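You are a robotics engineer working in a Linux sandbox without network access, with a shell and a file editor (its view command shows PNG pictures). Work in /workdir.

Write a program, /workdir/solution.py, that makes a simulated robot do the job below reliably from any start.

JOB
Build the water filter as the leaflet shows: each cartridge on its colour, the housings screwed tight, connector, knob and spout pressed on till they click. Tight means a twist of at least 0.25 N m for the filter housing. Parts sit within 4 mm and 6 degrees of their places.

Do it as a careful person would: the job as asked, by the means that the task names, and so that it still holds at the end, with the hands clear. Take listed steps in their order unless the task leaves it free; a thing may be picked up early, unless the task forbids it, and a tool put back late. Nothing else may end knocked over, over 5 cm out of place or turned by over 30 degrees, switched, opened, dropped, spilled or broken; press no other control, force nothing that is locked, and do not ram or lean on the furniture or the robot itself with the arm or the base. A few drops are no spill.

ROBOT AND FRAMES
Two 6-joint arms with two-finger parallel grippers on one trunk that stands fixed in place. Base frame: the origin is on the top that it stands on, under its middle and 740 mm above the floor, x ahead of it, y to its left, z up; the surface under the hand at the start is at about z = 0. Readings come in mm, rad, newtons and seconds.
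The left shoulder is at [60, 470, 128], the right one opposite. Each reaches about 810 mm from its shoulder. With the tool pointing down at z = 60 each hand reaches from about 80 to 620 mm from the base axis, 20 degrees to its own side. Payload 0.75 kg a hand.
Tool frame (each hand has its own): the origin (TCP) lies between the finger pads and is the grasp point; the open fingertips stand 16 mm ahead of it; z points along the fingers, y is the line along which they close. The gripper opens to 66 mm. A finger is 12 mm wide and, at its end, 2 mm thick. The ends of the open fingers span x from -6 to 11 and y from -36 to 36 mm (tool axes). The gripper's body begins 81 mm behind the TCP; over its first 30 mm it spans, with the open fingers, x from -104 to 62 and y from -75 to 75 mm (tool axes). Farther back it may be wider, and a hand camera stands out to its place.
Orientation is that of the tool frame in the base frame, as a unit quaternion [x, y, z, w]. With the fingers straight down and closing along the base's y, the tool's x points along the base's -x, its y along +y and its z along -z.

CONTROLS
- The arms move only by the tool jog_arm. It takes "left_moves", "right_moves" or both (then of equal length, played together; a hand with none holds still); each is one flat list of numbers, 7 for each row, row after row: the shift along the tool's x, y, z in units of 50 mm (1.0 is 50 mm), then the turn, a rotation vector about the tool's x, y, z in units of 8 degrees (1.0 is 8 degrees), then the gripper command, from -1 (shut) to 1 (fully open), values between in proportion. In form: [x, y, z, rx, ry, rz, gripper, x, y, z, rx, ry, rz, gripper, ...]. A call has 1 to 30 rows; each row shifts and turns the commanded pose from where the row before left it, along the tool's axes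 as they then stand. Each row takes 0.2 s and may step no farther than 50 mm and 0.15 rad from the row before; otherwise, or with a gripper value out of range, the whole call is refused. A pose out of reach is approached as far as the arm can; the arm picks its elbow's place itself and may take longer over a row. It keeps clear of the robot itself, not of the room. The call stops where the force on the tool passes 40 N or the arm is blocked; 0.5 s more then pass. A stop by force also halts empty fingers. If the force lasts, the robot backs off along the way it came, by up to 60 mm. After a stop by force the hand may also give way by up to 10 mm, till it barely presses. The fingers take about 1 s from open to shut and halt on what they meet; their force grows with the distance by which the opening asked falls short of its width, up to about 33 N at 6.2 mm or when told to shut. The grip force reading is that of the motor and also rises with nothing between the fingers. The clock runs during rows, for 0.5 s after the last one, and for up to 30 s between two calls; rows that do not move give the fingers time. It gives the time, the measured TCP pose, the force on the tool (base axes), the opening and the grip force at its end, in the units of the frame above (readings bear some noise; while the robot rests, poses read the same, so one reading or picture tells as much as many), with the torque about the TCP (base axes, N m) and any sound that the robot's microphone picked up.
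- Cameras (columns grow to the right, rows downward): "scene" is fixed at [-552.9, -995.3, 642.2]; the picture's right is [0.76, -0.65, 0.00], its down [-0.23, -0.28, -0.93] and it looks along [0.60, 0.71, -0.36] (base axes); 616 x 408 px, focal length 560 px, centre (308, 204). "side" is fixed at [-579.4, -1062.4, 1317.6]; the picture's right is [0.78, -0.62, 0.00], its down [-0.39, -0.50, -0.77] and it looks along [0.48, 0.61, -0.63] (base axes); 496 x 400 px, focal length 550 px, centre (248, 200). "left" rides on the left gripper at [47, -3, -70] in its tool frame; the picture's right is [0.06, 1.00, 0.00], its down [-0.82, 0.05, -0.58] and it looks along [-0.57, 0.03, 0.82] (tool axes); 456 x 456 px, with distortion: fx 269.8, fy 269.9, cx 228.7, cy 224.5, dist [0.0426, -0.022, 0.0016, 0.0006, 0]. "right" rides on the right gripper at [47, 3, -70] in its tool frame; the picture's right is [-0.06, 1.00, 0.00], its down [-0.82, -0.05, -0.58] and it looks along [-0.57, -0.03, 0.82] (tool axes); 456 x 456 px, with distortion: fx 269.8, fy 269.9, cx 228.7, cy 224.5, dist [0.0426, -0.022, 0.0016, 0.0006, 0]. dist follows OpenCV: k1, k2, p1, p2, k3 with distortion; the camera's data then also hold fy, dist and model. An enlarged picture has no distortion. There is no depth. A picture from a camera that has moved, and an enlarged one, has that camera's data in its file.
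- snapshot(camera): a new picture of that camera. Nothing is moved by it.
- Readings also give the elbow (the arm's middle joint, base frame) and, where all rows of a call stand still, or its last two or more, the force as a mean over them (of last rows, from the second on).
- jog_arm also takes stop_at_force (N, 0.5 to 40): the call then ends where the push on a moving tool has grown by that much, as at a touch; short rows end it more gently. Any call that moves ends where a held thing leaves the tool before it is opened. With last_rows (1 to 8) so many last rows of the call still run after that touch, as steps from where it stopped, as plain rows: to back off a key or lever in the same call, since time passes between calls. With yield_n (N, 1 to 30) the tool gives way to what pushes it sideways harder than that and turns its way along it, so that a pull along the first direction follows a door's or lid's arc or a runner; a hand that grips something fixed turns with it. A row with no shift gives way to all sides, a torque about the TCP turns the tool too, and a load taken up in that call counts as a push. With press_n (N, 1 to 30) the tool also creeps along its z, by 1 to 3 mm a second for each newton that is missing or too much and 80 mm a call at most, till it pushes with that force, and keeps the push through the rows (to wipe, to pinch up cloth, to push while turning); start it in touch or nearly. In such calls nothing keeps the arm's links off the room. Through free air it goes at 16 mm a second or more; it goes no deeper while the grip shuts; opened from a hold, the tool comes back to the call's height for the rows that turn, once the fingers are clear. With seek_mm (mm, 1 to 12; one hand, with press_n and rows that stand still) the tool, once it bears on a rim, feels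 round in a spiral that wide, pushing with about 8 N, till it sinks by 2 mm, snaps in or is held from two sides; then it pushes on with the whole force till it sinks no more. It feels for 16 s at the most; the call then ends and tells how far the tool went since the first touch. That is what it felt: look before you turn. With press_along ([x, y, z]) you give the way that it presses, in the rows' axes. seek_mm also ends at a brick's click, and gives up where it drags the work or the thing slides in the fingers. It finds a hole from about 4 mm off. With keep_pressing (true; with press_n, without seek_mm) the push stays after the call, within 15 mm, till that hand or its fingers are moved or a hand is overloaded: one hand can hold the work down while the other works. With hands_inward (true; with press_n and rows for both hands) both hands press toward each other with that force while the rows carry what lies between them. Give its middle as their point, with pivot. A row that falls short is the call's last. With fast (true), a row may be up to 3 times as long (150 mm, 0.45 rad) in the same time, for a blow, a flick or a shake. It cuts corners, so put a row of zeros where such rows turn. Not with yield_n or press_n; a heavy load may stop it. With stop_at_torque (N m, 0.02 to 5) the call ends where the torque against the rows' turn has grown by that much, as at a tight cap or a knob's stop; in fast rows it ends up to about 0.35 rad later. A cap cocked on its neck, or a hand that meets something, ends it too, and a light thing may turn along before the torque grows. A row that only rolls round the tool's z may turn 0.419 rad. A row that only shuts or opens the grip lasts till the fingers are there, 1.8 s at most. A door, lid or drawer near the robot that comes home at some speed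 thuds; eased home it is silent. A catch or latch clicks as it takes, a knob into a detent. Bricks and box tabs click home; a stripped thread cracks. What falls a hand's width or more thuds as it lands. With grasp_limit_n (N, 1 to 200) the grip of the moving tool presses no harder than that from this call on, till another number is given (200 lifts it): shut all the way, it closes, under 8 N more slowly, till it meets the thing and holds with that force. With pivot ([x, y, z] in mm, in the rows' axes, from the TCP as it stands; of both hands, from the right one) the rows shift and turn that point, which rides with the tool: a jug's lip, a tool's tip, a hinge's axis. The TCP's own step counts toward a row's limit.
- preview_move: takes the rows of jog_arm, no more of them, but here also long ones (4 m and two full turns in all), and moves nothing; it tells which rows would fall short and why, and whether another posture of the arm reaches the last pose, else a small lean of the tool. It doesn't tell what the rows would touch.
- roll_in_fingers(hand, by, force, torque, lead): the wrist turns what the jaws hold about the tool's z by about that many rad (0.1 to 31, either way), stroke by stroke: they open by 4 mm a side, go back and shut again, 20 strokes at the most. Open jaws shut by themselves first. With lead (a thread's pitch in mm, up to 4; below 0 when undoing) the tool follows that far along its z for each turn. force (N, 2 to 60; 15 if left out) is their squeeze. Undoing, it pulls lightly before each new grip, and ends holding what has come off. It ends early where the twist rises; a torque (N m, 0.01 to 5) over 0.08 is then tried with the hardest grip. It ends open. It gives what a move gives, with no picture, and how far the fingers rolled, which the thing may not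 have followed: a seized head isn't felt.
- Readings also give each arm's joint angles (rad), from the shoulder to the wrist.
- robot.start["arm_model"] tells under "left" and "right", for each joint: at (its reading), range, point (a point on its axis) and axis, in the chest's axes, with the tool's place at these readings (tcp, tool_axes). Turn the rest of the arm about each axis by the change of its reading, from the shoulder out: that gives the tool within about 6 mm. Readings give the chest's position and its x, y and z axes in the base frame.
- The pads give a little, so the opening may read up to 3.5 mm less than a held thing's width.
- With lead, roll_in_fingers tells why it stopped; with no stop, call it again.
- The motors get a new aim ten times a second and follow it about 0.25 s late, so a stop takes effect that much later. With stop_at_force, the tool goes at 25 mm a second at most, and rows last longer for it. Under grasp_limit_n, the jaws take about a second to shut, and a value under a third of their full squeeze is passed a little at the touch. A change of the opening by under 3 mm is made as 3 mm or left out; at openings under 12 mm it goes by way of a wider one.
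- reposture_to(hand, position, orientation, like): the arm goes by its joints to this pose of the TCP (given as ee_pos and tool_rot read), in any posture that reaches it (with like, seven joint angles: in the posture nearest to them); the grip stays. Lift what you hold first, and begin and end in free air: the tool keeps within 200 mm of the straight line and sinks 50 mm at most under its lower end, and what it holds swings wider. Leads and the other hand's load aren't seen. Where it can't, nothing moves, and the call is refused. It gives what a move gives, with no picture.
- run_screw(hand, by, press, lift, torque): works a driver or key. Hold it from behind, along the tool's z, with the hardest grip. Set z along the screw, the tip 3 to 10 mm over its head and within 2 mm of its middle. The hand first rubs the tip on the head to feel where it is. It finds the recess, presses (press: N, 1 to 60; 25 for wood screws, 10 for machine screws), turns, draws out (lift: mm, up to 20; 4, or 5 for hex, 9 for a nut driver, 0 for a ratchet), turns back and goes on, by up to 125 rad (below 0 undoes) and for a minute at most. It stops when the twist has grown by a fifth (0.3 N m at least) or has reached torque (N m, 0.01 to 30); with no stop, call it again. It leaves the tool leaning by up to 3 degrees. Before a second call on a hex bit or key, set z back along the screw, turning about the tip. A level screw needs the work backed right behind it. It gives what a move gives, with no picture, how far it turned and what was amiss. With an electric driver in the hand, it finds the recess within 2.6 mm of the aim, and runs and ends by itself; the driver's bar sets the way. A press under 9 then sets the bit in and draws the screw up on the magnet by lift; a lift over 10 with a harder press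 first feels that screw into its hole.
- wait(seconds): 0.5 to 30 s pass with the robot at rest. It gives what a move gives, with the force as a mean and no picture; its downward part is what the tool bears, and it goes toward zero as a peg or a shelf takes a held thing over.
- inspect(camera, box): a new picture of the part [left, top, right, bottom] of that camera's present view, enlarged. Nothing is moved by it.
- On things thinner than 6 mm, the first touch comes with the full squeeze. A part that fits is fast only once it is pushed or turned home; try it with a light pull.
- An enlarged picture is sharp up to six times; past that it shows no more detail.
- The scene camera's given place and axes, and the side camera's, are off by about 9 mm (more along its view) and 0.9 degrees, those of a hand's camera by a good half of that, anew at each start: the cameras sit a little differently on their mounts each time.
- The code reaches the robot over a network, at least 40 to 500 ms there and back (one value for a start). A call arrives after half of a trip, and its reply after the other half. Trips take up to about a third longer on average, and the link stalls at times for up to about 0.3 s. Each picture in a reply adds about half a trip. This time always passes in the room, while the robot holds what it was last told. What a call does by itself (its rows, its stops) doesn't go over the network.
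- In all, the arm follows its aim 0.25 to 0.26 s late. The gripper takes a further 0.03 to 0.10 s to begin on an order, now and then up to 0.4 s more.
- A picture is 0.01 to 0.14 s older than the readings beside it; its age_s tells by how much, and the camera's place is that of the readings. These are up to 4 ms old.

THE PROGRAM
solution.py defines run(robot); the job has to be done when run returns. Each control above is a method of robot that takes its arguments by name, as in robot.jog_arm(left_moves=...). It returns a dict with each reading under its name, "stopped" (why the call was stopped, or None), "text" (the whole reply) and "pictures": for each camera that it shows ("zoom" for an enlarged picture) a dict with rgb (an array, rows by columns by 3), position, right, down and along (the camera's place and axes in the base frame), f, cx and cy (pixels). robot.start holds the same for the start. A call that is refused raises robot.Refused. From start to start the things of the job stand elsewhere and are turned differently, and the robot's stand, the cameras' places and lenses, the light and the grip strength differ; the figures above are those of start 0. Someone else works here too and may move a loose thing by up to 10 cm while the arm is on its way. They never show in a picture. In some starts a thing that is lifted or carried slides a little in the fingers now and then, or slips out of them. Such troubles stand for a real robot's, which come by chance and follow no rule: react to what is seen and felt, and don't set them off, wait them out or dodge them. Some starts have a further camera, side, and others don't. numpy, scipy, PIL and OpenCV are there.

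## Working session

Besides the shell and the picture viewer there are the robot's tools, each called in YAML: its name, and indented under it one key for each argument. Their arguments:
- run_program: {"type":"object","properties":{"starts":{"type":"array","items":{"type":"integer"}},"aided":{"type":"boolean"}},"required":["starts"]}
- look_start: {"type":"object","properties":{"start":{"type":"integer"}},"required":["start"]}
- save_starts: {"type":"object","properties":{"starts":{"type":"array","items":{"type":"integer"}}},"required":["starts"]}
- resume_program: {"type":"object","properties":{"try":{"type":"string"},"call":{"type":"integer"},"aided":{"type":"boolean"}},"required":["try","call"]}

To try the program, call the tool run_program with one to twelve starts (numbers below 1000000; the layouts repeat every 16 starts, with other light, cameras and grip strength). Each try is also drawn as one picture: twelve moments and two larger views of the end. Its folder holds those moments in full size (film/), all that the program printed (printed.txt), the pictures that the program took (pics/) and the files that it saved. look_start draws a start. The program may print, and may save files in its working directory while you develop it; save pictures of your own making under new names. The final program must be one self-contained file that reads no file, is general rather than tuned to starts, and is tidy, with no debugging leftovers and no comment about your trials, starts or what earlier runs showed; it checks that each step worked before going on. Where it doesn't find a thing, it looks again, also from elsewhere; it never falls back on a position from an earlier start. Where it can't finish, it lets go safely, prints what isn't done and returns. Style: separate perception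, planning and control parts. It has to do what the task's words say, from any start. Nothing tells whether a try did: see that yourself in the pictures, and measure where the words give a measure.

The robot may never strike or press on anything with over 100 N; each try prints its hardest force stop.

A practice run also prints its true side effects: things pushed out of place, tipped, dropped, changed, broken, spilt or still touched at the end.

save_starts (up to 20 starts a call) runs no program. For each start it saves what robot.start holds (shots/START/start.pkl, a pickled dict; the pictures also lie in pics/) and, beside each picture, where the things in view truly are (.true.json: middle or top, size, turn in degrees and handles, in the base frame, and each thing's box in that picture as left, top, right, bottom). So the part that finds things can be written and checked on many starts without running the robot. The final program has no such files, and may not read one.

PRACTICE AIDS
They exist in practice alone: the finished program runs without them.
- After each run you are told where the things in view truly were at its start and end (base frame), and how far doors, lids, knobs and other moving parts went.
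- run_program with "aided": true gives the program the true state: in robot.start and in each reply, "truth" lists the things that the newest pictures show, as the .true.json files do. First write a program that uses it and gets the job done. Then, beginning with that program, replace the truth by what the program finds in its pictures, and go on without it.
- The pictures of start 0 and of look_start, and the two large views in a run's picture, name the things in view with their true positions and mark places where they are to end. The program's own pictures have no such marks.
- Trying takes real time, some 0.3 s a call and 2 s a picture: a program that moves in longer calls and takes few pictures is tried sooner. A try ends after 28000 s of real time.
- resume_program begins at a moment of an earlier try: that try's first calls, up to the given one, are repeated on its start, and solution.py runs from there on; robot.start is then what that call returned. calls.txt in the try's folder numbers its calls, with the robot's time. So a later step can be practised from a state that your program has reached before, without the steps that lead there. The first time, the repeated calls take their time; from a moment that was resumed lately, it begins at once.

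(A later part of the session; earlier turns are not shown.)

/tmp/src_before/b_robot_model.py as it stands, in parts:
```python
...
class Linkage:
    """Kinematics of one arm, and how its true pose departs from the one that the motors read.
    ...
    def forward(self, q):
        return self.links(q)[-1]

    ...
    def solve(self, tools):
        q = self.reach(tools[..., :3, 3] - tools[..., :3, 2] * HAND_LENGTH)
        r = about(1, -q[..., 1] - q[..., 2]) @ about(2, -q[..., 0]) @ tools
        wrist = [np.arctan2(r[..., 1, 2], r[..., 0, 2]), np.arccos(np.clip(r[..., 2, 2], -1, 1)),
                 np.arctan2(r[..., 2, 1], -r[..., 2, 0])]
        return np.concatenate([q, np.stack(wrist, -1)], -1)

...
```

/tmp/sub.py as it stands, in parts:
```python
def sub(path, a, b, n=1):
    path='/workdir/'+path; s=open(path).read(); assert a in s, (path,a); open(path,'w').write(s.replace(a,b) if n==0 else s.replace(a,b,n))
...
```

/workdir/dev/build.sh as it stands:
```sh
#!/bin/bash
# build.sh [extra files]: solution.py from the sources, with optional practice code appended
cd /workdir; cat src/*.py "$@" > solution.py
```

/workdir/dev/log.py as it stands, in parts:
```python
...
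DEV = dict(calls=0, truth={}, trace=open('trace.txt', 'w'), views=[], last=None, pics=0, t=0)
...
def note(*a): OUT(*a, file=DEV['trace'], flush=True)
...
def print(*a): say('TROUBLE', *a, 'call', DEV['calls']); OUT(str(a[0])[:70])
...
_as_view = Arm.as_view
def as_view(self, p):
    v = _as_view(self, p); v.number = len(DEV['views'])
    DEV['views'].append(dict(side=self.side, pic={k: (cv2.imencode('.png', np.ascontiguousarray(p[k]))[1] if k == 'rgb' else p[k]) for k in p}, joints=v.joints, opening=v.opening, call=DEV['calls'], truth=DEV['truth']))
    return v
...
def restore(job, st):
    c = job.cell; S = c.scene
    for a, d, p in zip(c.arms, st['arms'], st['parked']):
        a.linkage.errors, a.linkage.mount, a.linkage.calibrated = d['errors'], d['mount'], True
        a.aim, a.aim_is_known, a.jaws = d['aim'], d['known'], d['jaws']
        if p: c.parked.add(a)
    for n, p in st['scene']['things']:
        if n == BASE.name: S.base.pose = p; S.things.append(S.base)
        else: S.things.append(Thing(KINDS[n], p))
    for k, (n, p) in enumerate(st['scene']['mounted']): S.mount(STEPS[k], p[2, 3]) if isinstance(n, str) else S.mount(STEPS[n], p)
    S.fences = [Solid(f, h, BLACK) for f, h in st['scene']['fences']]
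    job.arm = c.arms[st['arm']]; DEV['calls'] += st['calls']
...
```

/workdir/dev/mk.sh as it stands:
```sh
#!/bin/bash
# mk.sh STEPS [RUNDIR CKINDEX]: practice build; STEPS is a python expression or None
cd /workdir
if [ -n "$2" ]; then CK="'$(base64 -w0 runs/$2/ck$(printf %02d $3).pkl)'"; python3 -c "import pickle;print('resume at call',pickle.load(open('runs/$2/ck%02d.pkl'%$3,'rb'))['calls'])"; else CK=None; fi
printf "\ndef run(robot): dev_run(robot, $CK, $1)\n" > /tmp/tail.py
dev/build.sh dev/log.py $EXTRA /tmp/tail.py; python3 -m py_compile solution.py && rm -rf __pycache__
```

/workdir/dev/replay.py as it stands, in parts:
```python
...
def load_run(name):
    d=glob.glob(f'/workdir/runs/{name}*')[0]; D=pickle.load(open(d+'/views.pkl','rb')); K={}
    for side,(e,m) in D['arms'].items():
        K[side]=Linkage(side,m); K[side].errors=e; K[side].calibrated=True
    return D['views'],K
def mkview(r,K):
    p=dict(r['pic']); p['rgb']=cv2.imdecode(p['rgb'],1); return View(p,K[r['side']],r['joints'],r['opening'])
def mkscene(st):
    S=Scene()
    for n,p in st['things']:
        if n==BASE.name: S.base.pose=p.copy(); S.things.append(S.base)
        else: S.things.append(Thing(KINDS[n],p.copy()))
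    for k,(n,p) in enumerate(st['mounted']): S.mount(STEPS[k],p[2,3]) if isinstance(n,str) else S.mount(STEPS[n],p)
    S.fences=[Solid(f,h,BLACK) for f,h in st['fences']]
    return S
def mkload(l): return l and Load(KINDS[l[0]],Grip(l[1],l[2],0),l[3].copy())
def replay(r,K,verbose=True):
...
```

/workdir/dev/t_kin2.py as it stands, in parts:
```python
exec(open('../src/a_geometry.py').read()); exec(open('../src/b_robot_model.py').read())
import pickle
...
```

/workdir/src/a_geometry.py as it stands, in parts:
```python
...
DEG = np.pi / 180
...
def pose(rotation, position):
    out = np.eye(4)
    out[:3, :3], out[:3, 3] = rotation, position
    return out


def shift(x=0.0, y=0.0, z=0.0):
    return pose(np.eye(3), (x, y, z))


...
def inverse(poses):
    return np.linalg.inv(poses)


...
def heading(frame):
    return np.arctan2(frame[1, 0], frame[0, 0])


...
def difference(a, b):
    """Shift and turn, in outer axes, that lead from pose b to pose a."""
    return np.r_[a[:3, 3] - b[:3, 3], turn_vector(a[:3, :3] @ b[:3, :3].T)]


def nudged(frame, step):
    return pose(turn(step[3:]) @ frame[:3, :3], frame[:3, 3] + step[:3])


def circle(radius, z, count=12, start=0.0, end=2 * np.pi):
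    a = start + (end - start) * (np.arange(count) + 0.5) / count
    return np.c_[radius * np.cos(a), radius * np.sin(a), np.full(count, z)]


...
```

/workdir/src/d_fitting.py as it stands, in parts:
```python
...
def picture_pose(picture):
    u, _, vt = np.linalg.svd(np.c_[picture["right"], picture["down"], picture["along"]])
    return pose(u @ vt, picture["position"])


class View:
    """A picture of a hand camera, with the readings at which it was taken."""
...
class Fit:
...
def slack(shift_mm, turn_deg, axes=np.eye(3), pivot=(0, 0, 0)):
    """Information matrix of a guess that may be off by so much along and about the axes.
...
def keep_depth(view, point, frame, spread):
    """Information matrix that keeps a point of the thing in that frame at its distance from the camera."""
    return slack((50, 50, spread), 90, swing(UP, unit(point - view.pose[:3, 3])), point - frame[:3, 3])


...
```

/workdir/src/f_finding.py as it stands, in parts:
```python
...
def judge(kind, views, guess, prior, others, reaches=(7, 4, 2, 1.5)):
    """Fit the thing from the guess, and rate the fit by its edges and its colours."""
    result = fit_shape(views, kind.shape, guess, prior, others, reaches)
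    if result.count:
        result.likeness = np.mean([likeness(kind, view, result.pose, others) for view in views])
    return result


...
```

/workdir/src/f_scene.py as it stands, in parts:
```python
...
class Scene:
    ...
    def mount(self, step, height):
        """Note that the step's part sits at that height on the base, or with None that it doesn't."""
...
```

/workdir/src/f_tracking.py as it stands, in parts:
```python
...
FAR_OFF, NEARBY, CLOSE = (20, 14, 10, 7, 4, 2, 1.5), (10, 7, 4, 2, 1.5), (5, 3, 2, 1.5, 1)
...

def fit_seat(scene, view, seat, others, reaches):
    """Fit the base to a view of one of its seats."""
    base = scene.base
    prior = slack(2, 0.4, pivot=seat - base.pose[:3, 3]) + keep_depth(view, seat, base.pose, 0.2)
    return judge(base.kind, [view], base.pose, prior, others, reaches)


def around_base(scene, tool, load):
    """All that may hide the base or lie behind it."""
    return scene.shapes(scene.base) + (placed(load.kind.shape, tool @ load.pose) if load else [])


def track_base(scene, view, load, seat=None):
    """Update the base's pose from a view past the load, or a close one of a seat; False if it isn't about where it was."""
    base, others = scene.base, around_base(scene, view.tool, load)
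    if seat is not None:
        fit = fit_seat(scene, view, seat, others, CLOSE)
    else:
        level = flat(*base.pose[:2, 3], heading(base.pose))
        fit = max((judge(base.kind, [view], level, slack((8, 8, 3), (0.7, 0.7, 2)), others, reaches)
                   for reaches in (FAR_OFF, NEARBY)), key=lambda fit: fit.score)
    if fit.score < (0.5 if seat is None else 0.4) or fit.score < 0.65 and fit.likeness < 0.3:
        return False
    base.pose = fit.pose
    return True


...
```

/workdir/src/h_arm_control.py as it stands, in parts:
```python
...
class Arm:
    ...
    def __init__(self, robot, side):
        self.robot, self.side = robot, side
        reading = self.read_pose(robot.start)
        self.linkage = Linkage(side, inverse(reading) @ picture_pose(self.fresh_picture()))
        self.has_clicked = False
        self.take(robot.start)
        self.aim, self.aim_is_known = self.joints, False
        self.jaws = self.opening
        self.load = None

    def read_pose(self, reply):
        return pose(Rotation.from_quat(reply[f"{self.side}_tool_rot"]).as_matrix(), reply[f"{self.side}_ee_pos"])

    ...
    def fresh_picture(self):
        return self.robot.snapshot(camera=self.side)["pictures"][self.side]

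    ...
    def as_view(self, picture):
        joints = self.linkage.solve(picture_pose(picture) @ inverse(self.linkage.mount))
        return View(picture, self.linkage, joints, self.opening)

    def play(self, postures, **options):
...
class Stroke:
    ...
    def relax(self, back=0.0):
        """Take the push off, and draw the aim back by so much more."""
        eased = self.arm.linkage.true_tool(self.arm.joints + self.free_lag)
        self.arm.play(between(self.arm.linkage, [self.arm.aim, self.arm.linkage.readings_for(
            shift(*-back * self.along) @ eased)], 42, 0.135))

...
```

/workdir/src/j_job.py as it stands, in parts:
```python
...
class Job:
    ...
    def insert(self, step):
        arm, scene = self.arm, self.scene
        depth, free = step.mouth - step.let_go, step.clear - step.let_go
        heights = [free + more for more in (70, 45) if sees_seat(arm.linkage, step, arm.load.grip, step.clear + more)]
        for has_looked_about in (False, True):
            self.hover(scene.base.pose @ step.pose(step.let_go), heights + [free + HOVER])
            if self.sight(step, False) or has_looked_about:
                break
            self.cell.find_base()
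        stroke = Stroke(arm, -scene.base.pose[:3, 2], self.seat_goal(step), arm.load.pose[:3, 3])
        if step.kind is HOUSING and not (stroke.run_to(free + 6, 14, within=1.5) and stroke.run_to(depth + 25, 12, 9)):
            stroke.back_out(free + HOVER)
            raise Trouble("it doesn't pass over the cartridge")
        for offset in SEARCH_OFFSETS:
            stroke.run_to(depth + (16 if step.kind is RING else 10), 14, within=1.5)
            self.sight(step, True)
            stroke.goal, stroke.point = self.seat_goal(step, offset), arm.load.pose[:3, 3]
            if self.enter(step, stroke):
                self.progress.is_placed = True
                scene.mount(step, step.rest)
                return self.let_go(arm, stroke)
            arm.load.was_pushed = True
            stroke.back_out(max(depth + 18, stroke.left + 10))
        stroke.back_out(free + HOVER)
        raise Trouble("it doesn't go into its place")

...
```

```bash
cd /workdir; cat src/g_planning.py
```

```text
# ======================================================================
# Planning
# ======================================================================

STANDOFF, LIFT, HOVER = 85.0, 45.0, 25.0
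AZIMUTHS = about(2, np.arange(24) * 15 * DEG)


def surface_balls(solids):
    """Balls (x, y, z, radius) that fill out round solids."""
    balls = []
    for s in solids:
        radius = min(s.radius, s.half[2], 9.0)
        for z in np.linspace(-1, 1, 2 + int(s.half[2] / 10)) * (s.half[2] - radius):
            centres = circle(s.radius - radius, z, 1 + int((s.radius - radius) / 2))
            balls.append(np.c_[carry(s.frame, centres), np.full(len(centres), radius)])
    return np.vstack(balls)


def clearances(linkage, joints, balls, obstacles):
    """How far the forearm, and the balls that ride with the tool, stay from the obstacles and the table."""
    _, elbow, forearm, _, tool = (linkage.footing() @ link for link in linkage.links(linkage.true_joints(joints)))
    along = np.linspace(0.15, 1, 6)[:, None]
    arm = elbow[..., None, :3, 3] * (1 - along) + forearm[..., None, :3, 3] * along
    centres = np.concatenate([carry(tool, balls[:, :3]), arm], -2)
    radii = np.r_[balls[:, 3], np.full(len(along), 36.0)]
    gaps = (distance_to(obstacles, centres, 85.0) - radii).min(-1)
    guard = (distance_to(GUARDED, carry(linkage.forward(joints), balls[:, :3]), 85.0) - balls[:, 3]).min(-1)
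    return np.minimum(gaps, guard), (centres[..., 2] - radii).min(-1)


def arm_hull(linkage, joints):
    """Solids around a whole arm, for the other one to keep off."""
    _, elbow, forearm, _, tool = (linkage.footing() @ link for link in linkage.links(linkage.true_joints(joints)))
    return [rod(55, linkage.shoulder, elbow[:3, 3], BLACK), rod(45, elbow[:3, 3], forearm[:3, 3], BLACK),
            *placed(hand_hull(), tool)]


def posture_costs(linkage, tools, way, balls, obstacles, least=-2.0):
    """Cost of moving straight between each tool pose and that pose shifted by `way`; infinite if it can't be done."""
    path = np.repeat(tools[:, None], 4, 1)
    path[..., :3, 3] += np.array([0, 0.15, 0.5, 1])[:, None] * np.broadcast_to(way, (len(tools), 3))[:, None]
    joints = linkage.readings_for(path)
    margin = joint_margin(joints).min(1)
    sweep = np.nan_to_num(np.abs(np.diff(joints, axis=1))).max((1, 2))
    costs = np.full(len(tools), np.inf)
    able = (margin > 0.07) & (sweep < 0.6)
    if able.any():
        gap, floor = (c.min(1) for c in clearances(linkage, joints[able], balls, obstacles))
        cost = 2 * (np.maximum(0.35 - margin[able], 0) / 0.28) ** 2 + sweep[able]
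        cost += (np.abs(joints[able, 0]) @ [0, 0, 0, 0.2, 0, 0.08]) ** 2 + 0.15 * np.maximum(joints[able, 0, 4] - 1.6, 0)
        cost += 3 * (np.maximum(12 - gap, 0) / 10) ** 2 + 0.5 * np.maximum(30 - gap, 0) / 30 + 3 * np.maximum(1 - gap, 0)
        costs[able] = np.where((gap > least) & (floor > 0.3), cost, np.inf)
    return costs


def jaw_opening(grip):
    return min(FULL_OPENING, grip.width + 18)


def grip_costs(linkage, kind, part_poses, choices, obstacles, rise):
    """Cost of each grip (rows) on the part at each pose (columns).

    The open hand comes or goes along its fingers, and the part goes or comes straight up or down.
    """
    costs = []
    for grip in choices:
        balls = hand_balls(jaw_opening(grip))
        tools = part_poses @ grip.tool
        cost = posture_costs(linkage, tools, -STANDOFF * tools[:, :3, 2], balls, obstacles)
        able = np.isfinite(cost)
        cost[able] = (cost[able] + posture_costs(linkage, tools[able], rise * UP, balls, obstacles)) / 2
        costs.append(cost + 12 * np.abs(tools[:, 2, 1]))
    return np.array(costs)


@functools.cache
def fitting_grips(kind):
    """The grips at which the hand, on its way in, keeps off the part itself."""
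    fitting = []
    for grip in kind.grips:
        balls = hand_balls(jaw_opening(grip))
        path = np.array([grip.tool @ shift(z=-back) for back in np.linspace(0, STANDOFF, 12)])
        gaps = distance_to(kind.hull, carry(path, balls[:, :3])) - balls[:, 3]
        if gaps.min() > 2 and gaps[:, balls[:, 3] > 0].min() > 6:
            fitting.append(grip)
    return fitting


@dataclass
class Transfer:
    """How one arm takes a thing: the grip, turned about the part's axis, and what is done with it then.

    It may have to be put down at a pose on the table, or be passed from hand to hand. For each pass
    there are the costs, by arm and grip, of the rest of the way.
    """
    cost: float
    thing: Thing = None
    linkage: Linkage = None
    grip: Grip = None
    turn: np.ndarray = None
    table_pose: np.ndarray = None
    passes: tuple = ()


def turns_of(kind):
    return AZIMUTHS if kind.is_round else AZIMUTHS[:1]


def costs_at(linkages, kind, part_pose, obstacles, rise=LIFT):
    """Costs by arm, grip and turn about the part's axis."""
    return np.array([grip_costs(linkage, kind, part_pose @ turns_of(kind), fitting_grips(kind), obstacles, rise)
                     for linkage in linkages])


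def best_transfer(linkages, thing, picks, places):
    """The cheapest way to take the thing, given the costs by arm, grip and turn at both ends."""
    choices = fitting_grips(thing.kind)
    totals = picks.min(2) + places.min(2) + [grip.cost for grip in choices]
    arm, grip = np.unravel_index(totals.argmin(), totals.shape)
    return Transfer(totals.min(), thing, linkages[arm], choices[grip], turns_of(thing.kind)[picks[arm, grip].argmin()])


def free_spots(thing, obstacles, count=22):
    """Places on the table with much room around them, well apart."""
    spots = lattice(np.arange(110, 500, 15), np.arange(-440, 460, 15), 0)
    room = np.minimum(distance_to(obstacles, spots + 10 * UP, 130.0), distance_to(obstacles, spots + 110 * UP, 130.0))
    room -= 0.03 * np.linalg.norm(spots - [280, 0, 0], axis=1)
    chosen = []
    while len(chosen) < count and room.max() > 20:
        chosen.append(spots[room.argmax()])
        room[np.linalg.norm(spots - chosen[-1], axis=1) < 55] = 0
    return chosen


def table_costs(linkages, kind, part_poses, usable, obstacles):
    """Costs by arm, grip and pose of a part on the table, for the usable pairs of arm and grip."""
    costs = np.full((*usable.shape, len(part_poses)), np.inf)
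    for arm, grip in np.argwhere(usable):
        costs[arm, grip] = grip_costs(linkages[arm], kind, part_poses, [fitting_grips(kind)[grip]], obstacles, LIFT)[0]
    return costs


def table_poses(thing, rest, obstacles):
    """Poses in that rest, by spot and heading, and what it costs that they are close to other things."""
    poses = np.array([shift(*spot) @ AZIMUTHS[::2] @ rest.pose for spot in free_spots(thing, obstacles)]).reshape(-1, 4, 4)
    room = distance_to(obstacles, carry(poses, surface_points(thing.kind.hull))).min(-1, initial=60)
    return poses, np.where(room > 15, (60 - room) / 30, np.inf)


def staged_transfer(linkages, thing, picks, places, obstacles):
    """The cheapest way to put the thing down where one arm, with one grip, can take it to its goal."""
    best, kind = Transfer(np.inf), thing.kind
    grip_cost = np.array([grip.cost for grip in fitting_grips(kind)])
    first, second = picks.min(2) + grip_cost, places.min(2) + grip_cost
    for rest in kind.rests:
        if not rest.is_on_table or not np.isfinite(first).any() or not np.isfinite(second).any():
            continue
        poses, crowding = table_poses(thing, rest, obstacles)
        down, up = (table_costs(linkages, kind, poses, cost < cost.min() + 3, obstacles) for cost in (first, second))
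        # From a roomy place there is always a way on, if only to yet another place.
        onward = np.minimum((up + second[..., None]).min((0, 1)), 15)
        if not rest.has_heading:
            onward = onward.reshape(-1, 12).min(1).repeat(12)
        down = down + onward + crowding + 3 + rest.has_heading
        transfer = best_transfer(linkages, thing, picks, down)
        if transfer.cost < best.cost:
            arm, grip = linkages.index(transfer.linkage), fitting_grips(kind).index(transfer.grip)
            best = replace(transfer, table_pose=poses[down[arm, grip].argmin()])
    return best


@functools.cache
def pass_costs(kind):
    """Cost of passing the part from a hand with one grip (rows) to a hand with another (columns)."""
    choices = fitting_grips(kind)
    balls = hand_balls(max(map(jaw_opening, choices)))
    ways = np.array([[grip.tool @ shift(z=-back) for back in (0, STANDOFF / 2, STANDOFF)] for grip in choices])
    gaps = np.array([(distance_to(placed(hand_hull(), grip.tool), carry(ways, balls[:, :3]), 85.0) - balls[:, 3]).min((1, 2))
                     for grip in choices])
    gaps = np.minimum(gaps, gaps.T)
    return np.where(gaps > 10, 3 + np.maximum(35 - gaps, 0) / 10, np.inf) + [grip.cost for grip in choices]


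def passed_transfers(linkages, thing, picks, places):
    """The cheapest ways to take the thing to its goal by passing it to the other hand, or there and back."""
    passes, onward = (), places.min(2)
    for _ in range(2):
        passes, onward = (onward, *passes), (pass_costs(thing.kind) + onward[::-1, None]).min(2)
        yield replace(best_transfer(linkages, thing, picks, onward[..., None]), passes=passes)


def plan_meeting(linkages, giver, load, onward, obstacles):
    """The posture in which to hold the load out, and how the other arm takes it there."""
    kind, taker = load.kind, linkages[1 - linkages.index(giver)]
    choices = fitting_grips(kind)
    onward = onward[linkages.index(taker)] + pass_costs(kind)[choices.index(load.grip)]
    poses = np.array([shift(*place) @ about(0, lean * DEG) @ AZIMUTHS[::2] @ shift(*-kind.middle) for lean in (-45, 0, 45)
                      for place in lattice((230, 330), (-80, 0, 80), (140, 220))]).reshape(-1, 4, 4)
    poses = poses[distance_to(obstacles, carry(poses, surface_points(kind.hull))).min(1) > 30]
    give = grip_costs(giver, kind, poses, [replace(load.grip, tool=inverse(load.pose))], obstacles, 0)[0]
    poses, give, likely = poses[np.isfinite(give)], give[np.isfinite(give)], np.argsort(onward)[:8]
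    if not len(poses):
        raise Trouble(f"the {kind.name} can't be held out")
    totals = grip_costs(taker, kind, poses, [choices[k] for k in likely], obstacles, 0) + give + onward[likely, None]
    options = []
    for row, column in zip(*np.unravel_index(np.argsort(totals, None)[:15], totals.shape)):
        joints, grip = giver.readings_for(poses[column] @ inverse(load.pose)), choices[likely[row]]
        beside = grip_costs(taker, kind, poses[[column]], [grip], arm_hull(giver, joints), 0)[0, 0]
        options.append((joints, Transfer(totals[row, column] + beside, None, taker, grip, np.eye(4))))
    joints, transfer = min(options, key=lambda option: option[1].cost)
    if not np.isfinite(transfer.cost):
        raise Trouble(f"the {kind.name} can't be passed to the other hand")
    return joints, transfer


def stroke_of(step):
    return step.clear + HOVER - step.let_go


def sees_seat(linkage, step, grip, height):
    """Whether the camera has the mouth of the seat in view, with the part held at that height over it."""
    x, y, depth = carry(inverse(step.pose(height) @ grip.tool @ linkage.camera_mount()), (*step.at, step.mouth))
    return max(abs(x), abs(y)) < 0.76 * depth


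def seating_cost(linkage, step, grip):
    """What it costs to push a part off its axis, or to have its seat out of view or behind the fingers."""
    is_off_axis = np.linalg.norm(carry(grip.tool, PADS)[:2]) > 15
    if not sees_seat(linkage, step, grip, step.clear + 15) or (step.clicks and is_off_axis):
        return np.inf
    return 1.5 * (step.clicks and grip.tool[2, 0] > 0.55)


def plan_step(linkages, scene, step, things, failures):
    """Which of the things to take for the step and how: straight to the base, or by way of the table or the other hand.

    The transfers that have failed make their arm and grip dearer.
    """
    shunned = np.array([[[1.5 * sum(tried.linkage is linkage and tried.grip is grip for tried in failures)]
                         for grip in fitting_grips(step.kind)] for linkage in linkages])
    seating = [[seating_cost(linkages[0], step, grip)] for grip in fitting_grips(step.kind)]
    options = []
    for thing in things:
        obstacles = scene.obstacles(thing)
        places = costs_at(linkages, step.kind, scene.base.pose @ step.pose(step.let_go), obstacles, stroke_of(step))
        options.append((thing, costs_at(linkages, step.kind, thing.pose, obstacles) + shunned, places + seating))
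    transfers = [best_transfer(linkages, *option) for option in options]
    if not step.kind.is_round:
        transfers += passed_transfers(linkages, *options[0])
    elif min(transfer.cost for transfer in transfers) > min(places.min() for _, _, places in options) + 4:
        transfers += [staged_transfer(linkages, *option, scene.obstacles(option[0])) for option in options]
    return min(transfers, key=lambda transfer: transfer.cost)


def raised(linkage, joints, height):
    """The posture with the tool lifted to the height, and drawn in where the arm is too short for that."""
    _, _, forearm, _, tool = linkage.links(joints)
    wrist = forearm[:3, 3] - linkage.shoulder + max(height - tool[2, 3], 0) * UP
    wrist[2] = min(wrist[2], 520)
    wrist[:2] *= min(1.0, np.sqrt(592 ** 2 - wrist[2] ** 2) / np.hypot(*wrist[:2]))
    out = np.r_[linkage.reach(wrist + linkage.shoulder), joints[3:]]
    out[4] -= (out[1:3].sum() - joints[1:3].sum()) * np.cos(joints[3])
    return np.clip(out, JOINT_LOW + 0.05, JOINT_HIGH - 0.05)


def between(linkage, waypoints, most_mm, most_turn):
    """Postures along the straight legs between the waypoints, spaced within the limits; without the first."""
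    postures = []
    for a, b in zip(waypoints, waypoints[1:]):
        fine = linkage.forward(np.linspace(a, b, 13))
        steps = np.array([difference(p, q) for p, q in zip(fine, fine[1:])])
        need = max(np.linalg.norm(steps[:, :3], axis=1).max() / most_mm,
                   np.linalg.norm(steps[:, 3:], axis=1).max() / most_turn)
        postures += list(np.linspace(a, b, int(12 * need) + 2)[1:])
    return np.array(postures)


def way_out(linkage, joints, gaps_at):
    """Postures that lead from a narrow place towards free air."""
    steps = np.c_[lattice(*[(0, -0.025, 0.025)] * 3), np.zeros((27, 3))]
    way = [joints]
    while len(way) < 9 and gaps_at(way[-1]) < 30:
        options = np.clip(way[-1] + steps, JOINT_LOW + 0.03, JOINT_HIGH - 0.03)
        way.append(options[gaps_at(options).argmax()])
    return way


def routes_between(linkage, first, last):
    """Ways from the first waypoints to the last ones: straight, at several heights, and with the arm drawn in."""
    start, goal, heights = first[-1], last[0], (0, 150, 210, 280, 350, 420)
    middles = [[]] + [[raised(linkage, start, a), raised(linkage, goal, b)]
                      for a, b in itertools.product(heights, heights) if 0 < a + b and abs(a - b) < 160]
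    drawn_in = [np.r_[q[0], -0.55, 1.6, 0, 1.9, q[5]] for q in (start, goal)]
    middles.append([raised(linkage, start, 300), *drawn_in, raised(linkage, goal, 300)])
    return [first + middle + last for middle in middles]


def plan_route(linkage, start, goal, balls, obstacles):
    """Waypoints from one posture to another, over whatever stands between."""
    def gaps_at(postures):
        return np.minimum(*clearances(linkage, postures, balls, obstacles))

    needed = min(12.0, gaps_at(np.array([start, goal])).min() - 2)
    for first, last in (([start], [goal]), (way_out(linkage, start, gaps_at), way_out(linkage, goal, gaps_at)[::-1])):
        best, least = None, np.inf
        for route in routes_between(linkage, first, last):
            postures = between(linkage, route, 18, 0.14)
            gaps = gaps_at(postures)
            cost = len(postures) + (np.maximum(45 - gaps, 0) ** 2).sum() / 60
            if gaps.min() > needed and cost < least:
                best, least = route, cost
            if best is route and gaps.min() > 40:
                break
        if best is not None:
            return best
    raise Trouble("there is no free way for the arm")


def viewpoints(linkage, target, distances, elevations, balls, obstacles, rolls=(0,)):
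    """Postures from which the camera sees the target past the fingers, with their costs and the camera's places."""
    bearing = np.arctan2(*(target - linkage.shoulder)[1::-1])
    options = np.array(list(itertools.product(distances, elevations, np.arange(-120, 121, 20), rolls)), float)
    distance, (elevation, azimuth, roll) = options[:, 0], options[:, 1:].T * DEG
    sights = shift(*target) @ about(2, bearing + azimuth) @ about(1, np.pi / 2 + elevation) @ about(2, roll)
    sights[:, :3, 3] -= distance[:, None] * sights[:, :3, 2]
    tools = sights @ about(1, 19 * DEG) @ shift(*-linkage.camera_mount()[:3, 3])
    costs = posture_costs(linkage, tools, np.zeros(3), balls, obstacles, least=30)
    able = np.isfinite(costs) & (tools[:, 2, 3] > 70)
    return linkage.readings_for(tools[able]), costs[able], sights[able, :3, 3]


def spread_out(postures, count):
    """So many of the postures, as unlike as can be, in an order that saves travel."""
    scaled = postures * [2.5, 2, 2, 1.2, 1.5, 0.8]
    chosen = [np.linalg.norm(scaled - scaled.mean(0), axis=1).argmin()]
    while len(chosen) < min(count, len(postures)):
        chosen.append(np.linalg.norm(scaled[:, None] - scaled[chosen], axis=2).min(1).argmax())
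    order = [chosen.pop(0)]
    while chosen:
        order.append(chosen.pop(np.linalg.norm(scaled[chosen] - scaled[order[-1]], axis=1).argmin()))
    return postures[order]


def overhead_posture(linkage, x, y, yaw, height, lean):
    """The fingers down at that place, which is given for the left arm and mirrored for the right."""
    side = np.sign(linkage.shoulder[1])
    return linkage.readings_for(flat(x, side * y, side * yaw * DEG, height) @ about(1, (180 + lean) * DEG))


def parking_posture(linkage):
    return overhead_posture(linkage, 243, 640, 43, 330, 0)


def survey_postures(linkage):
    """Postures from which an arm's camera covers its half of the table."""
    places = [(240, 350, 90), (360, 350, 60), (300, 450, 0), (360, 250, -90), (240, 150, -120)]
    return [overhead_posture(linkage, *place, 320, 10) for place in places]


def calibration_postures(linkage, target, distances, obstacles):
    postures, costs, _ = viewpoints(linkage, target, distances, (40, 55, 70, 85), hand_balls(FULL_OPENING), obstacles,
                                    (-35, 0, 35))
    cheapest = np.argsort(costs)[:max(20, len(costs) // 2)]
    return spread_out(postures[cheapest], 8) if len(cheapest) else []


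def looking_postures(linkage, points, distances, elevations, count, balls, obstacles, hiding):
    """So many easy postures with a free sight of the points, from different sides."""
    postures, costs, eyes = viewpoints(linkage, points.mean(0), distances, elevations, balls, obstacles)
    if not len(postures):
        return []
    for point in points:
        between_them = placed([s for s in hiding if distance_to([s], point) > 0], shift(*-point))
        costs += 3 * (cast(between_them, unit(eyes - point))[0] < min(distances))
    chosen, sights = [], unit(eyes - points.mean(0))
    for _ in range(min(count, len(postures))):
        chosen.append(costs.argmin())
        costs += 5 * np.maximum(1 - angle_between(sights, sights[chosen[-1]]) / (50 * DEG), 0)
    return postures[chosen]


def best_turn(linkage, load, part_pose, obstacles, rise):
    """The part's pose, turned about its axis so that the hand that holds it is best off."""
    poses = part_pose @ turns_of(load.kind)
    for grip in (replace(load.grip, tool=inverse(load.pose)), load.grip):
        costs = grip_costs(linkage, load.kind, poses, [grip], obstacles, rise)[0]
        if np.isfinite(costs.min()):
            return poses[costs.argmin()]
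    raise Trouble(f"the hand can't put the {load.kind.name} there")


def highest_hover(linkage, tool, heights, balls, obstacles):
    """The posture at the first of the heights over the tool pose from which it can be reached straight down."""
    for height in heights:
        if np.isfinite(posture_costs(linkage, shift(z=heights[-1])[None] @ tool, (height - heights[-1]) * UP, balls, obstacles))[0]:
            break
    return linkage.readings_for(shift(z=height) @ tool)


def plan_put_away(linkage, load, tool, obstacles):
    """A pose on the table for the held part. If it can't be laid as it rests, it is leant as low as it goes."""
    thing, grip = Thing(load.kind, tool @ load.pose), replace(load.grip, tool=inverse(load.pose))
    ways = [[rest.pose for rest in load.kind.rests if rest.is_on_table]]
    ways += [about(0, np.array([lean, -lean]) * DEG) for lean in (60, 40, 20)] + [[pose(thing.pose[:3, :3], 0)]]
    for way in ways:
        rests = [Rest(shift(z=-lowest_point(load.kind.hull, frame)) @ frame, 0) for frame in way]
        poses, crowding = map(np.concatenate, zip(*(table_poses(thing, rest, obstacles) for rest in rests)))
        costs = grip_costs(linkage, load.kind, poses, [grip], obstacles, LIFT)[0] + crowding
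        if np.isfinite(costs).any():
            return poses[costs.argmin()]
    raise Trouble(f"there is no room to put the {load.kind.name} down")


def plan_from_above(linkages, tools, opening, obstacles):
    """The arm that has most room at these poses of its tool, and the best of them."""
    options = []
    for linkage in linkages:
        costs = posture_costs(linkage, tools, 45 * UP, hand_balls(opening), obstacles)
        options.append((np.minimum(costs, 20).mean(), costs.min(), linkage, tools[costs.argmin()]))
    _, cost, linkage, tool = min(options, key=lambda option: option[0])
    if not np.isfinite(cost):
        raise Trouble("no hand can get at it from above")
    return linkage, tool
```

```bash
cd /workdir; for s in 51 63 48; do grep -a -n -B3 -A3 "can't be made out" runs/047_start$s/trace.txt | cut -c1-220; echo; done; grep -a "track_base #[0-9]* False" runs/047_start*/trace.txt | cut -c1-200
```

```text
806-      845 adv9.7 left45.1 off1.2 tw0.7 push-13(1) lag21.5 lat5 w45.9
807-      846 adv11.2 left31.4 off0.9 tw0.2 push-14(0) lag19.0 lat1 w45.9
808-      847 adv22.2 left3.4 off2.6 tw0.5 push1(2) lag13.1 lat9 w45.9
809:! TROUBLE flow knob: it can't be made out from close by call 847
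810-  > recover 847
811-!  plan flow knob at [447. -10.] R slope 75 cost 1.6   
812-  > pick 854

831-      873 adv10.6 left30.3 off2.2 tw0.2 push0(7) lag21.1 lat11 w46.0
832-      874 adv20.6 left8.4 off2.9 tw0.7 push-1(6) lag19.8 lat10 w46.0
833-      875 adv8.4 left1.3 off0.7 tw0.3 push-0(6) lag21.1 lat8 w46.0
834:! TROUBLE flow knob: it can't be made out from close by call 875
835-  > recover 875
836-!  plan flow knob at [ 257. -176.] L slope 60 cost 4.1   
837-  > pick 883

902-      933 adv10.2 left35.3 off0.5 tw0.3 push-10(4) lag28.8 lat0 w37.0
903-      934 adv16.2 left12.1 off1.6 tw0.3 push0(4) lag21.8 lat5 w37.0
904-      935 adv12.1 left-2.0 off1.2 tw0.5 push0(4) lag19.7 lat7 w37.0
905:! TROUBLE hose connector: it can't be made out from close by call 935
906-  > recover 935
907-!  plan hose connector at [399. 127.] L slope 40 cost 4.3 f  STAGE [335.  55.   0.] up 1
908-  > pick 942

runs/047_start48/trace.txt:!    track_base #78 False 0.00/0.00/0 d[0. 0. 0.] r[0. 0. 0.] at [150.9 206.   29.3] TRUE [147. 207.  29.] y28 t0 z[0.0, 58.0]
runs/047_start55/trace.txt:!    track_base #101 False 0.18/0.62/79 d[0. 0. 0.] r[0. 0. 0.] at [277.3  71.2  30.1] TRUE [273.  75.  29.] y-90 t0 z[0.0, 58.0]
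runs/047_start55/trace.txt:!    track_base #102 False 0.15/0.65/80 d[0. 0. 0.] r[0. 0. 0.] at [277.3  71.2  30.1] TRUE [273.  75.  29.] y-90 t0 z[0.0, 58.0]
runs/047_start55/trace.txt:!    track_base #111 False 0.08/0.44/98 d[0. 0. 0.] r[0. 0. 0.] at [274.4  73.1  30.3] TRUE [268.  77.  29.] y-89 t0 z[0.0, 58.0]
runs/047_start55/trace.txt:!    track_base #112 False 0.08/0.46/94 d[0. 0. 0.] r[0. 0. 0.] at [274.4  73.1  30.3] TRUE [268.  77.  29.] y-89 t0 z[0.0, 58.0]
runs/047_start55/trace.txt:!    track_base #113 False 0.07/0.47/99 d[0. 0. 0.] r[0. 0. 0.] at [274.4  73.1  30.3] TRUE [268.  77.  29.] y-89 t0 z[0.0, 58.0]
runs/047_start55/trace.txt:!    track_base #117 False 0.41/0.66/88 0.26/0.49/70 d[0. 0. 0.] r[0. 0. 0.] at [274.4  73.1  30.3] TRUE [262.  82.  29.] y-87 t0 z[0.0, 58.0]
runs/047_start56/trace.txt:!    track_base #74 False 0.00/0.00/0 d[0. 0. 0.] r[0. 0. 0.] at [270.5 -38.3  28.2] TRUE [275. -36.  29.] y-90 t0 z[0.0, 58.0]
```

```bash
cd /workdir; for s in 51 63; do grep -a "track #" runs/047_start$s/trace.txt | grep -a -i "False\|TRUE" | tail -12 | cut -c1-220; echo; done; sed -n 1,80p dev/replay.py
```

```text
   track #74 True 0.63/0.73/157 0.31/0.46/191 0.05/0.12/160 0.04/0.04/156 0.66/0.73/157 0.28/0.49/191 d[ 3.   0.1 -1.6] r[0.3 0.  0. ] at [ 113.  -125.1   49.4] TRUE [ 111. -123.   51.] y-30 t0 z[0.0, 102.0]
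   track #75 True 0.47/0.60/218 0.24/0.31/297 d[0.3 0.5 0.3] r[-0.1  0.2  0. ] at [ 113.5 -124.5   49.7] TRUE [ 111. -123.   51.] y-30 t0 z[0.0, 102.0]
   track #80 True 0.76/0.81/162 0.38/0.69/169 0.12/0.17/170 0.19/0.40/154 d[-0.3  0.6 -0.3] r[-0.1  0.1  0.1] at [ 235.9 -371.8   27.2] TRUE [ 233. -371.   28.] y-117 t90 z[0.0, 56.0]
   track #81 True 0.66/0.80/252 0.38/0.68/276 d[-0.2  0.   0.2] r[-0.2  0.1  0.1] at [ 235.8 -371.8   27.6] TRUE [ 233. -371.   28.] y-117 t90 z[0.0, 56.0]
   track #86 True 0.95/0.74/36 0.89/0.75/37 0.32/0.61/44 0.30/0.63/46 0.30/0.63/46 0.28/0.64/46 0.35/0.59/44 d[-0.6 -0.5 -0.5] r[-0.  0. -0.] at [457.7 -64.3   9.6] TRUE [457. -64.  11.] y-126 t0 z[0.0, 21.0]
!    track #87 False 0.00/-0.05/138 d[0. 0. 0.] r[0. 0. 0.] at [457.7 -64.3   9.6] TRUE [447. -10.  11.] y-135 t0 z[0.0, 21.0]
   track #91 True 0.96/0.79/45 0.93/0.81/45 0.32/0.34/46 0.24/0.35/46 0.29/0.25/44 0.17/0.29/46 0.34/0.34/46 d[ 0.3  0.  -0.7] r[ 0. -0.  0.] at [447.6 -10.3   9.5] TRUE [447. -10.  11.] y-135 t0 z[0.0, 21.0]
   track #92 True 0.77/0.80/157 d[-0.2  0.2 -0.2] r[-0.  -0.1 -0. ] at [447.4 -10.1   9.3] TRUE [447. -10.  11.] y-135 t0 z[0.0, 21.0]
   track #95 True 0.76/0.65/89 0.55/0.58/93 0.76/0.65/89 0.14/0.20/95 0.22/0.32/104 0.26/0.10/96 0.53/0.58/93 d[ 0.2 -0.  -0.6] r[ 0.   0.  -0.2] at [211.2 -86.5   8.5] TRUE [209. -84.  10.] y137 t90 z[0.0, 19.0]
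   track #96 True 0.72/0.62/144 0.29/0.58/158 d[ 0.3  0.1 -0.2] r[0.1 0.1 0.1] at [211.5 -86.4   8.4] TRUE [209. -84.  10.] y137 t90 z[0.0, 19.0]
   track #99 True 0.46/0.41/63 d[-0.5 -1.   0.2] r[ 0.1 -0.  -0.1] at [ 511.6 -363.2  119.8] TRUE [ 504. -369.   85.] y-41 t3 z[4.0, 167.0]
   track #100 True 0.62/0.41/110 d[-0.3 -0.3 -0.1] r[-0.2  0.1  0.2] at [ 511.7 -363.2  119.9] TRUE [ 504. -369.   85.] y-41 t3 z[4.0, 167.0]

   track #86 True 0.96/0.73/46 0.22/0.66/46 0.45/0.74/46 0.26/0.68/46 0.30/0.68/46 0.22/0.60/47 0.53/0.75/46 d[-0.3 -1.1 -1.4] r[ 0.  0. -0.] at [ 325.4 -119.5    9.5] TRUE [ 331. -115.   11.] y158 t0 z[0.0, 21.0]
!    track #87 False 0.00/-0.07/158 d[0. 0. 0.] r[0. 0. 0.] at [ 325.4 -119.5    9.5] TRUE [ 263. -173.   11.] y138 t0 z[0.0, 21.0]
   track #91 True 1.00/0.72/46 0.31/0.73/46 0.34/0.74/46 0.22/0.62/47 0.58/0.75/46 0.15/0.66/46 0.38/0.74/46 d[ 0.5 -1.1 -1.1] r[ 0.  -0.1 -0. ] at [ 257.3 -177.5    9.2] TRUE [ 263. -173.   11.] y138 t0 z[0.0, 21.0]
   track #92 True 0.85/0.70/158 d[-0.2  0.1  0.5] r[-0.1  0.1 -0. ] at [ 257.1 -177.4    9.7] TRUE [ 263. -173.   11.] y138 t0 z[0.0, 21.0]
   track #96 True 0.69/0.72/108 0.43/0.59/111 0.70/0.72/106 0.20/0.24/105 0.22/0.36/94 0.19/0.31/103 0.44/0.59/111 d[ 0.6 -0.2  1. ] r[0.  0.  1.1] at [ 490.  -221.1   10. ] TRUE [ 495. -216.   10.] y145 t90 z[0.0, 19.0]
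   track #97 True 0.76/0.77/166 0.32/0.72/183 d[-0.2 -0.3  0.4] r[0.1 0.1 0.1] at [ 489.8 -221.4   10.5] TRUE [ 495. -216.   10.] y145 t90 z[0.0, 19.0]
   track #99 True 0.79/0.71/101 0.53/0.67/103 0.52/0.67/102 0.14/0.37/104 0.31/0.50/111 0.19/0.16/109 0.81/0.70/101 d[-2.   0.6 -0.2] r[-0.  -0.  -0.2] at [ 184.2 -260.     9.1] TRUE [ 190. -257.    9.] y60 t90 z[-2.0, 2
   track #100 True 0.77/0.71/170 0.40/0.67/172 d[ 0.2 -0.3 -0. ] r[0.  0.1 0.1] at [ 184.4 -260.4    9.1] TRUE [ 190. -257.    9.] y60 t90 z[-2.0, 21.0]
   track #103 True 0.60/0.34/45 d[-1.2 -1.5  0.1] r[ 0.6  0.7 -3.6] at [ 419.7 -283.5  121.3] TRUE [ 422. -285.   85.] y-39 t3 z[4.0, 167.0]
   track #104 True 0.58/0.46/68 d[ 0.4 -0.1 -0.2] r[-0.1 -0.2  0.4] at [ 419.8 -283.4  121.1] TRUE [ 422. -285.   85.] y-39 t3 z[4.0, 167.0]
   track #106 True 0.64/0.63/102 d[ 0.4 -1.6 -0.1] r[-0.7 -0.1  0.7] at [328.7  79.5 210.6] TRUE [339.  73. 176.] y31 t2 z[95.0, 256.0]
   track #107 True 0.70/0.60/130 d[ 0.3 -1.1 -0.7] r[-0.6 -0.1  1.8] at [329.3  80.  210.1] TRUE [339.  73. 176.] y31 t2 z[95.0, 257.0]

exec(open('/workdir/dev/common.py').read())
def load_run(name):
    d=glob.glob(f'/workdir/runs/{name}*')[0]; D=pickle.load(open(d+'/views.pkl','rb')); K={}
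    for side,(e,m) in D['arms'].items():
        K[side]=Linkage(side,m); K[side].errors=e; K[side].calibrated=True
    return D['views'],K
def mkview(r,K):
    p=dict(r['pic']); p['rgb']=cv2.imdecode(p['rgb'],1); return View(p,K[r['side']],r['joints'],r['opening'])
def mkscene(st):
    S=Scene()
    for n,p in st['things']:
        if n==BASE.name: S.base.pose=p.copy(); S.things.append(S.base)
        else: S.things.append(Thing(KINDS[n],p.copy()))
    for k,(n,p) in enumerate(st['mounted']): S.mount(STEPS[k],p[2,3]) if isinstance(n,str) else S.mount(STEPS[n],p)
    S.fences=[Solid(f,h,BLACK) for f,h in st['fences']]
    return S
def mkload(l): return l and Load(KINDS[l[0]],Grip(l[1],l[2],0),l[3].copy())
def replay(r,K,verbose=True):
    v=mkview(r,K); im=v.rgb.copy(); im[~v.clear]=im[~v.clear]//2+np.uint8([0,0,50]); out=[]
    for name,st,a,b in r.get('uses',[]):
        S=mkscene(st)
        if name=='track': t=S.things[a]; ok=track(S,t,v,b); draw(v,t.kind.shape,t.pose,S.shapes(t),im=im)
        elif name=='seated':
            step=STEPS[a]; o=seated_pose(S,step,[v],b); ok=is_seated(o); draw(v,step.kind.shape,S.base.pose@step.pose(b)@(np.eye(4) if o is None else o),S.shapes(),im=im)
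        else:
            l=mkload(a); held=placed(l.kind.shape,v.tool@l.pose) if l else []
            if name=='track_load': ok=track_load(S,v,l); draw(v,l.kind.shape,v.tool@l.pose,S.shapes(),im=im)
            else:
                ok=track_base(S,v,l,(carry(S.base.pose,(*OUTLET,60)) if b is True else None) if isinstance(b,bool) else b) if name=='track_base' else refind_base(S,v,l); draw(v,S.base.kind.shape,S.base.pose,S.shapes(S.base)+held,im=im)
        out.append((name,ok))
    if verbose: print(out)
    return im
if __name__=='__main__' and sys.argv[0].endswith('replay.py'):
    R,K=load_run(sys.argv[1]); ims=[]
    for n in map(int,sys.argv[2:]):
        im=cv2.resize(replay(R[n],K),(456,456)); cv2.putText(im,'#%d'%n,(4,18),0,.6,(255,255,0),2); ims.append(im)
    grid(ims,min(3,len(ims)) if len(ims)!=4 else 2)
```

```bash
cd /workdir; cat /tmp/sub.py; cat > /tmp/e1.py <<'EOF'
exec(open('/tmp/sub.py').read())
sub('src/a_geometry.py', '''def circle(radius''', '''def median_pose(poses):
    return nudged(poses[0], np.median([difference(frame, poses[0]) for frame in poses], 0))


def circle(radius''')
sub('src/h_arm_control.py', '''        reading = self.read_pose(robot.start)
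        self.linkage = Linkage(side, inverse(reading) @ picture_pose(self.fresh_picture()))
''', '''        self.mounts = [inverse(self.read_pose(robot.start)) @ picture_pose(self.fresh_picture())]
        self.linkage = Linkage(side, self.mounts[0])
''')
sub('src/h_arm_control.py', '''        joints = self.linkage.solve(picture_pose(picture) @ inverse(self.linkage.mount))
        return View(picture, self.linkage, joints, self.opening)
''', '''        """The camera's place tells the posture. Each picture also helps to even out the noise in its mount."""
        camera, linkage = picture_pose(picture), self.linkage
        self.mounts.append(inverse(linkage.forward(self.joints)) @ camera)
        linkage.mount = median_pose(self.mounts)
        return View(picture, linkage, linkage.solve(camera @ inverse(linkage.mount)), self.opening)
''')
sub('src/j_job.py', '''            arm.load.was_pushed = True
''', '''            arm.load.was_pushed = True
            stroke.relax()
''')
sub('src/f_tracking.py', '''def fit_seat(scene, view, seat, others, reaches):
    """Fit the base to a view of one of its seats."""
    base = scene.base
    prior = slack(2, 0.4, pivot=seat - base.pose[:3, 3]) + keep_depth(view, seat, base.pose, 0.2)
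    return judge(base.kind, [view], base.pose, prior, others, reaches)
''', '''def fit_seat(scene, view, seat, others, reaches):
    """Fit the base to a view of one of its seats."""
    base = scene.base
    prior = slack(2, 0.4, pivot=seat - base.pose[:3, 3]) + keep_depth(view, seat, base.pose, 0.2)
    return judge(base.kind, [view], base.pose, prior, others, reaches)


def fit_slid_base(scene, view, seat, others):
    """Fit the base to a view of one of its seats, after it has been pushed a little way over the table."""
    base = scene.base
    prior = slack((8, 8, 0.3), (0.2, 0.2, 2), pivot=seat - base.pose[:3, 3])
    starts = [base.pose] + [shift(*way) @ base.pose for way in circle(7, 0, 6)]
    return max((judge(base.kind, [view], start, prior, others, NEARBY) for start in starts), key=lambda fit: fit.merit)
''')
sub('src/f_tracking.py', '''        fit = fit_seat(scene, view, seat, others, CLOSE)
    else:''', '''        fit = fit_seat(scene, view, seat, others, CLOSE)
        if fit.score < 0.4:
            fit = fit_slid_base(scene, view, seat, others)
    else:''')
EOF
python3 /tmp/e1.py; cat dev/common.py | head -30; cat > dev/a_tmp.py <<'EOF'
exec(open('/workdir/dev/replay.py').read().split("if __name__")[0])
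import time
for run,ns in (('047_start55',(100,101,102,111,112,113)),('047_start48',(78,)),('047_start56',(74,))):
    R,K=load_run(run)
    for n in ns:
        r=R[n]; v=mkview(r,K)
        for name,st,a,b in r['uses']:
            if name!='track_base': continue
            S=mkscene(st); l=mkload(a); before=S.base.pose.copy(); t=time.time()
            ok=track_base(S,v,l,b)
            f=fit_slid_base(mkscene(st),v,b,around_base(S,v.tool,l)) if b is not None else Fit(before)
            tr=[x for x in r['truth'] if x['name']=='filter base']
            print(run,n,ok,'%.2f %.2f %d'%(f.score,f.likeness,f.count),before[:2,3],S.base.pose[:3,3],'%.1f'%(heading(S.base.pose)/DEG),tr and (tr[0]['centre'],tr[0]['yaw']),'%.1fs'%(time.time()-t))
EOF
cd dev; python3 a_tmp.py
```

```text
def sub(path, a, b, n=1):
    path='/workdir/'+path; s=open(path).read(); assert a in s, (path,a); open(path,'w').write(s.replace(a,b) if n==0 else s.replace(a,b,n))
def between_(path, a, b, new):
    path='/workdir/'+path; s=open(path).read(); i=s.index(a); j=s.index(b,i) if b else len(s); open(path,'w').write(s[:i]+new+s[j:])
import pickle,json,glob,time,os,sys
for f in sorted(glob.glob('/workdir/src/*.py')): exec(compile(open(f).read(),f,'exec'))
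np.set_printoptions(precision=2,suppress=True,linewidth=200)
def grid(ims,n,name='/tmp/m.png'):
    ims=list(ims); ims+=[0*ims[0]]*(-len(ims)%n)
    cv2.imwrite(name,np.vstack([np.hstack(ims[i:i+n]) for i in range(0,len(ims),n)])[...,::-1])
def draw(view,solids,M,others=(),scale=1,im=None,mask=False):
    if im is None:
        im=view.rgb.copy()
        if mask: im[~view.clear]=im[~view.clear]//2+np.uint8([0,0,90])
        im=cv2.resize(im,None,fx=scale,fy=scale,interpolation=cv2.INTER_CUBIC)
    E=expected_edges(view,placed(solids,M),list(others))
    if E is not None:
        s=max(1,view.focal[0]/350); off,w=match_edges(view,E,1.5*s)
        for u,r,c in zip(E.pixels,off/s,w):
            cv2.circle(im,tuple(np.int32(((u+.5)*scale-.5)*16)),12,(0,255,0) if abs(r)<1 and c>.3 else (255,0,255),-1,cv2.LINE_AA,4)
    return im
def loadpic(f):
    p=json.load(open(f[:-4]+'.json')); p['rgb']=cv2.imread(f)[...,::-1].copy(); return p
MOUNT={'left':pose(turn(np.array([-28.05,-26.47,83.67])*DEG),[47.3,-2.8,-70.4]),'right':pose(turn(np.array([-26.86,-28.56,90.25])*DEG),[47.3,2.85,-69.55])}
def load_survey(d):
    D=pickle.load(open(d+'/survey.pkl','rb')); K={}
    for side in SHOULDERS:
        K[side]=Linkage(side,D['mounts'][side]); K[side].errors=D['errors'][side]; K[side].calibrated=True
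    return K,[View(p,K[side],j,o) for side,p,j,o in D['log']],D['base']
def survey_dir(s): return ([d for d in sorted(glob.glob(f'../runs/0*_start{s}')) if os.path.exists(d+'/survey.pkl')] or [None])[-1]
KINDS={k.name:k for k in [BASE,RING,BOARD,HOLDER,HOUSING,CONNECTOR,KNOB,SPOUT,LEAFLET,*CARTRIDGES.values()]}
def load_scene(s):
    S=Scene()
    for n,p in pickle.load(open(f'/tmp/scene{s}.pkl','rb')): S.things.append(Thing(KINDS[n],p))
047_start55 100 True 0.75 0.80 77 [277.1   71.07] [277.35  70.92   1.14] -91.5 ([275.0, 73.0, 29.0], -91.0) 1.0s
047_start55 101 True 0.79 0.75 77 [277.35  70.92] [274.9   72.11   1.19] -90.7 ([273.0, 75.0, 29.0], -90.0) 1.8s
047_start55 102 True 0.70 0.80 162 [277.35  70.92] [274.77  72.39   1.09] -90.7 ([273.0, 75.0, 29.0], -90.0) 2.0s
047_start55 111 True 0.71 0.55 96 [274.53  72.86] [270.11  75.35   1.16] -88.9 ([268.0, 77.0, 29.0], -89.0) 2.4s
047_start55 112 True 0.62 0.62 86 [274.53  72.86] [270.08  75.02   1.33] -88.9 ([268.0, 77.0, 29.0], -89.0) 2.3s
047_start55 113 True 0.62 0.66 94 [274.53  72.86] [269.96  75.05   1.3 ] -89.0 ([268.0, 77.0, 29.0], -89.0) 2.5s
047_start48 78 False 0.00 0.00 0 [150.95 206.16] [150.95 206.16   0.25] 27.3 ([147.0, 207.0, 29.0], 28.0) 0.6s
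047_start56 74 False 0.00 0.00 0 [270.42 -38.45] [270.42 -38.45  -0.75] -90.4 ([275.0, -36.0, 29.0], -90.0) 0.3s
```

```bash
cd /workdir; python3 - <<'EOF'
s=open('dev/log.py').read()
s=s.replace("""    v = _as_view(self, p); v.number = len(DEV['views'])
""","""    v = _as_view(self, p); v.number = len(DEV['views']); note('   view #%d vs reading %s' % (v.number, np.round(inverse(self.tool)[:3, :3] @ difference(v.tool, self.tool)[:3], 2).tolist()))
""")
s=s.replace("a.aim, a.aim_is_known, a.jaws = d['aim'], d['known'], d['jaws']","a.aim, a.aim_is_known, a.jaws = d['aim'], d['known'], d['jaws']; a.mounts = [d['mount']] * 30")
open('dev/log.py','w').write(s)
EOF
dev/mk.sh None
```

```text
(no output)
```

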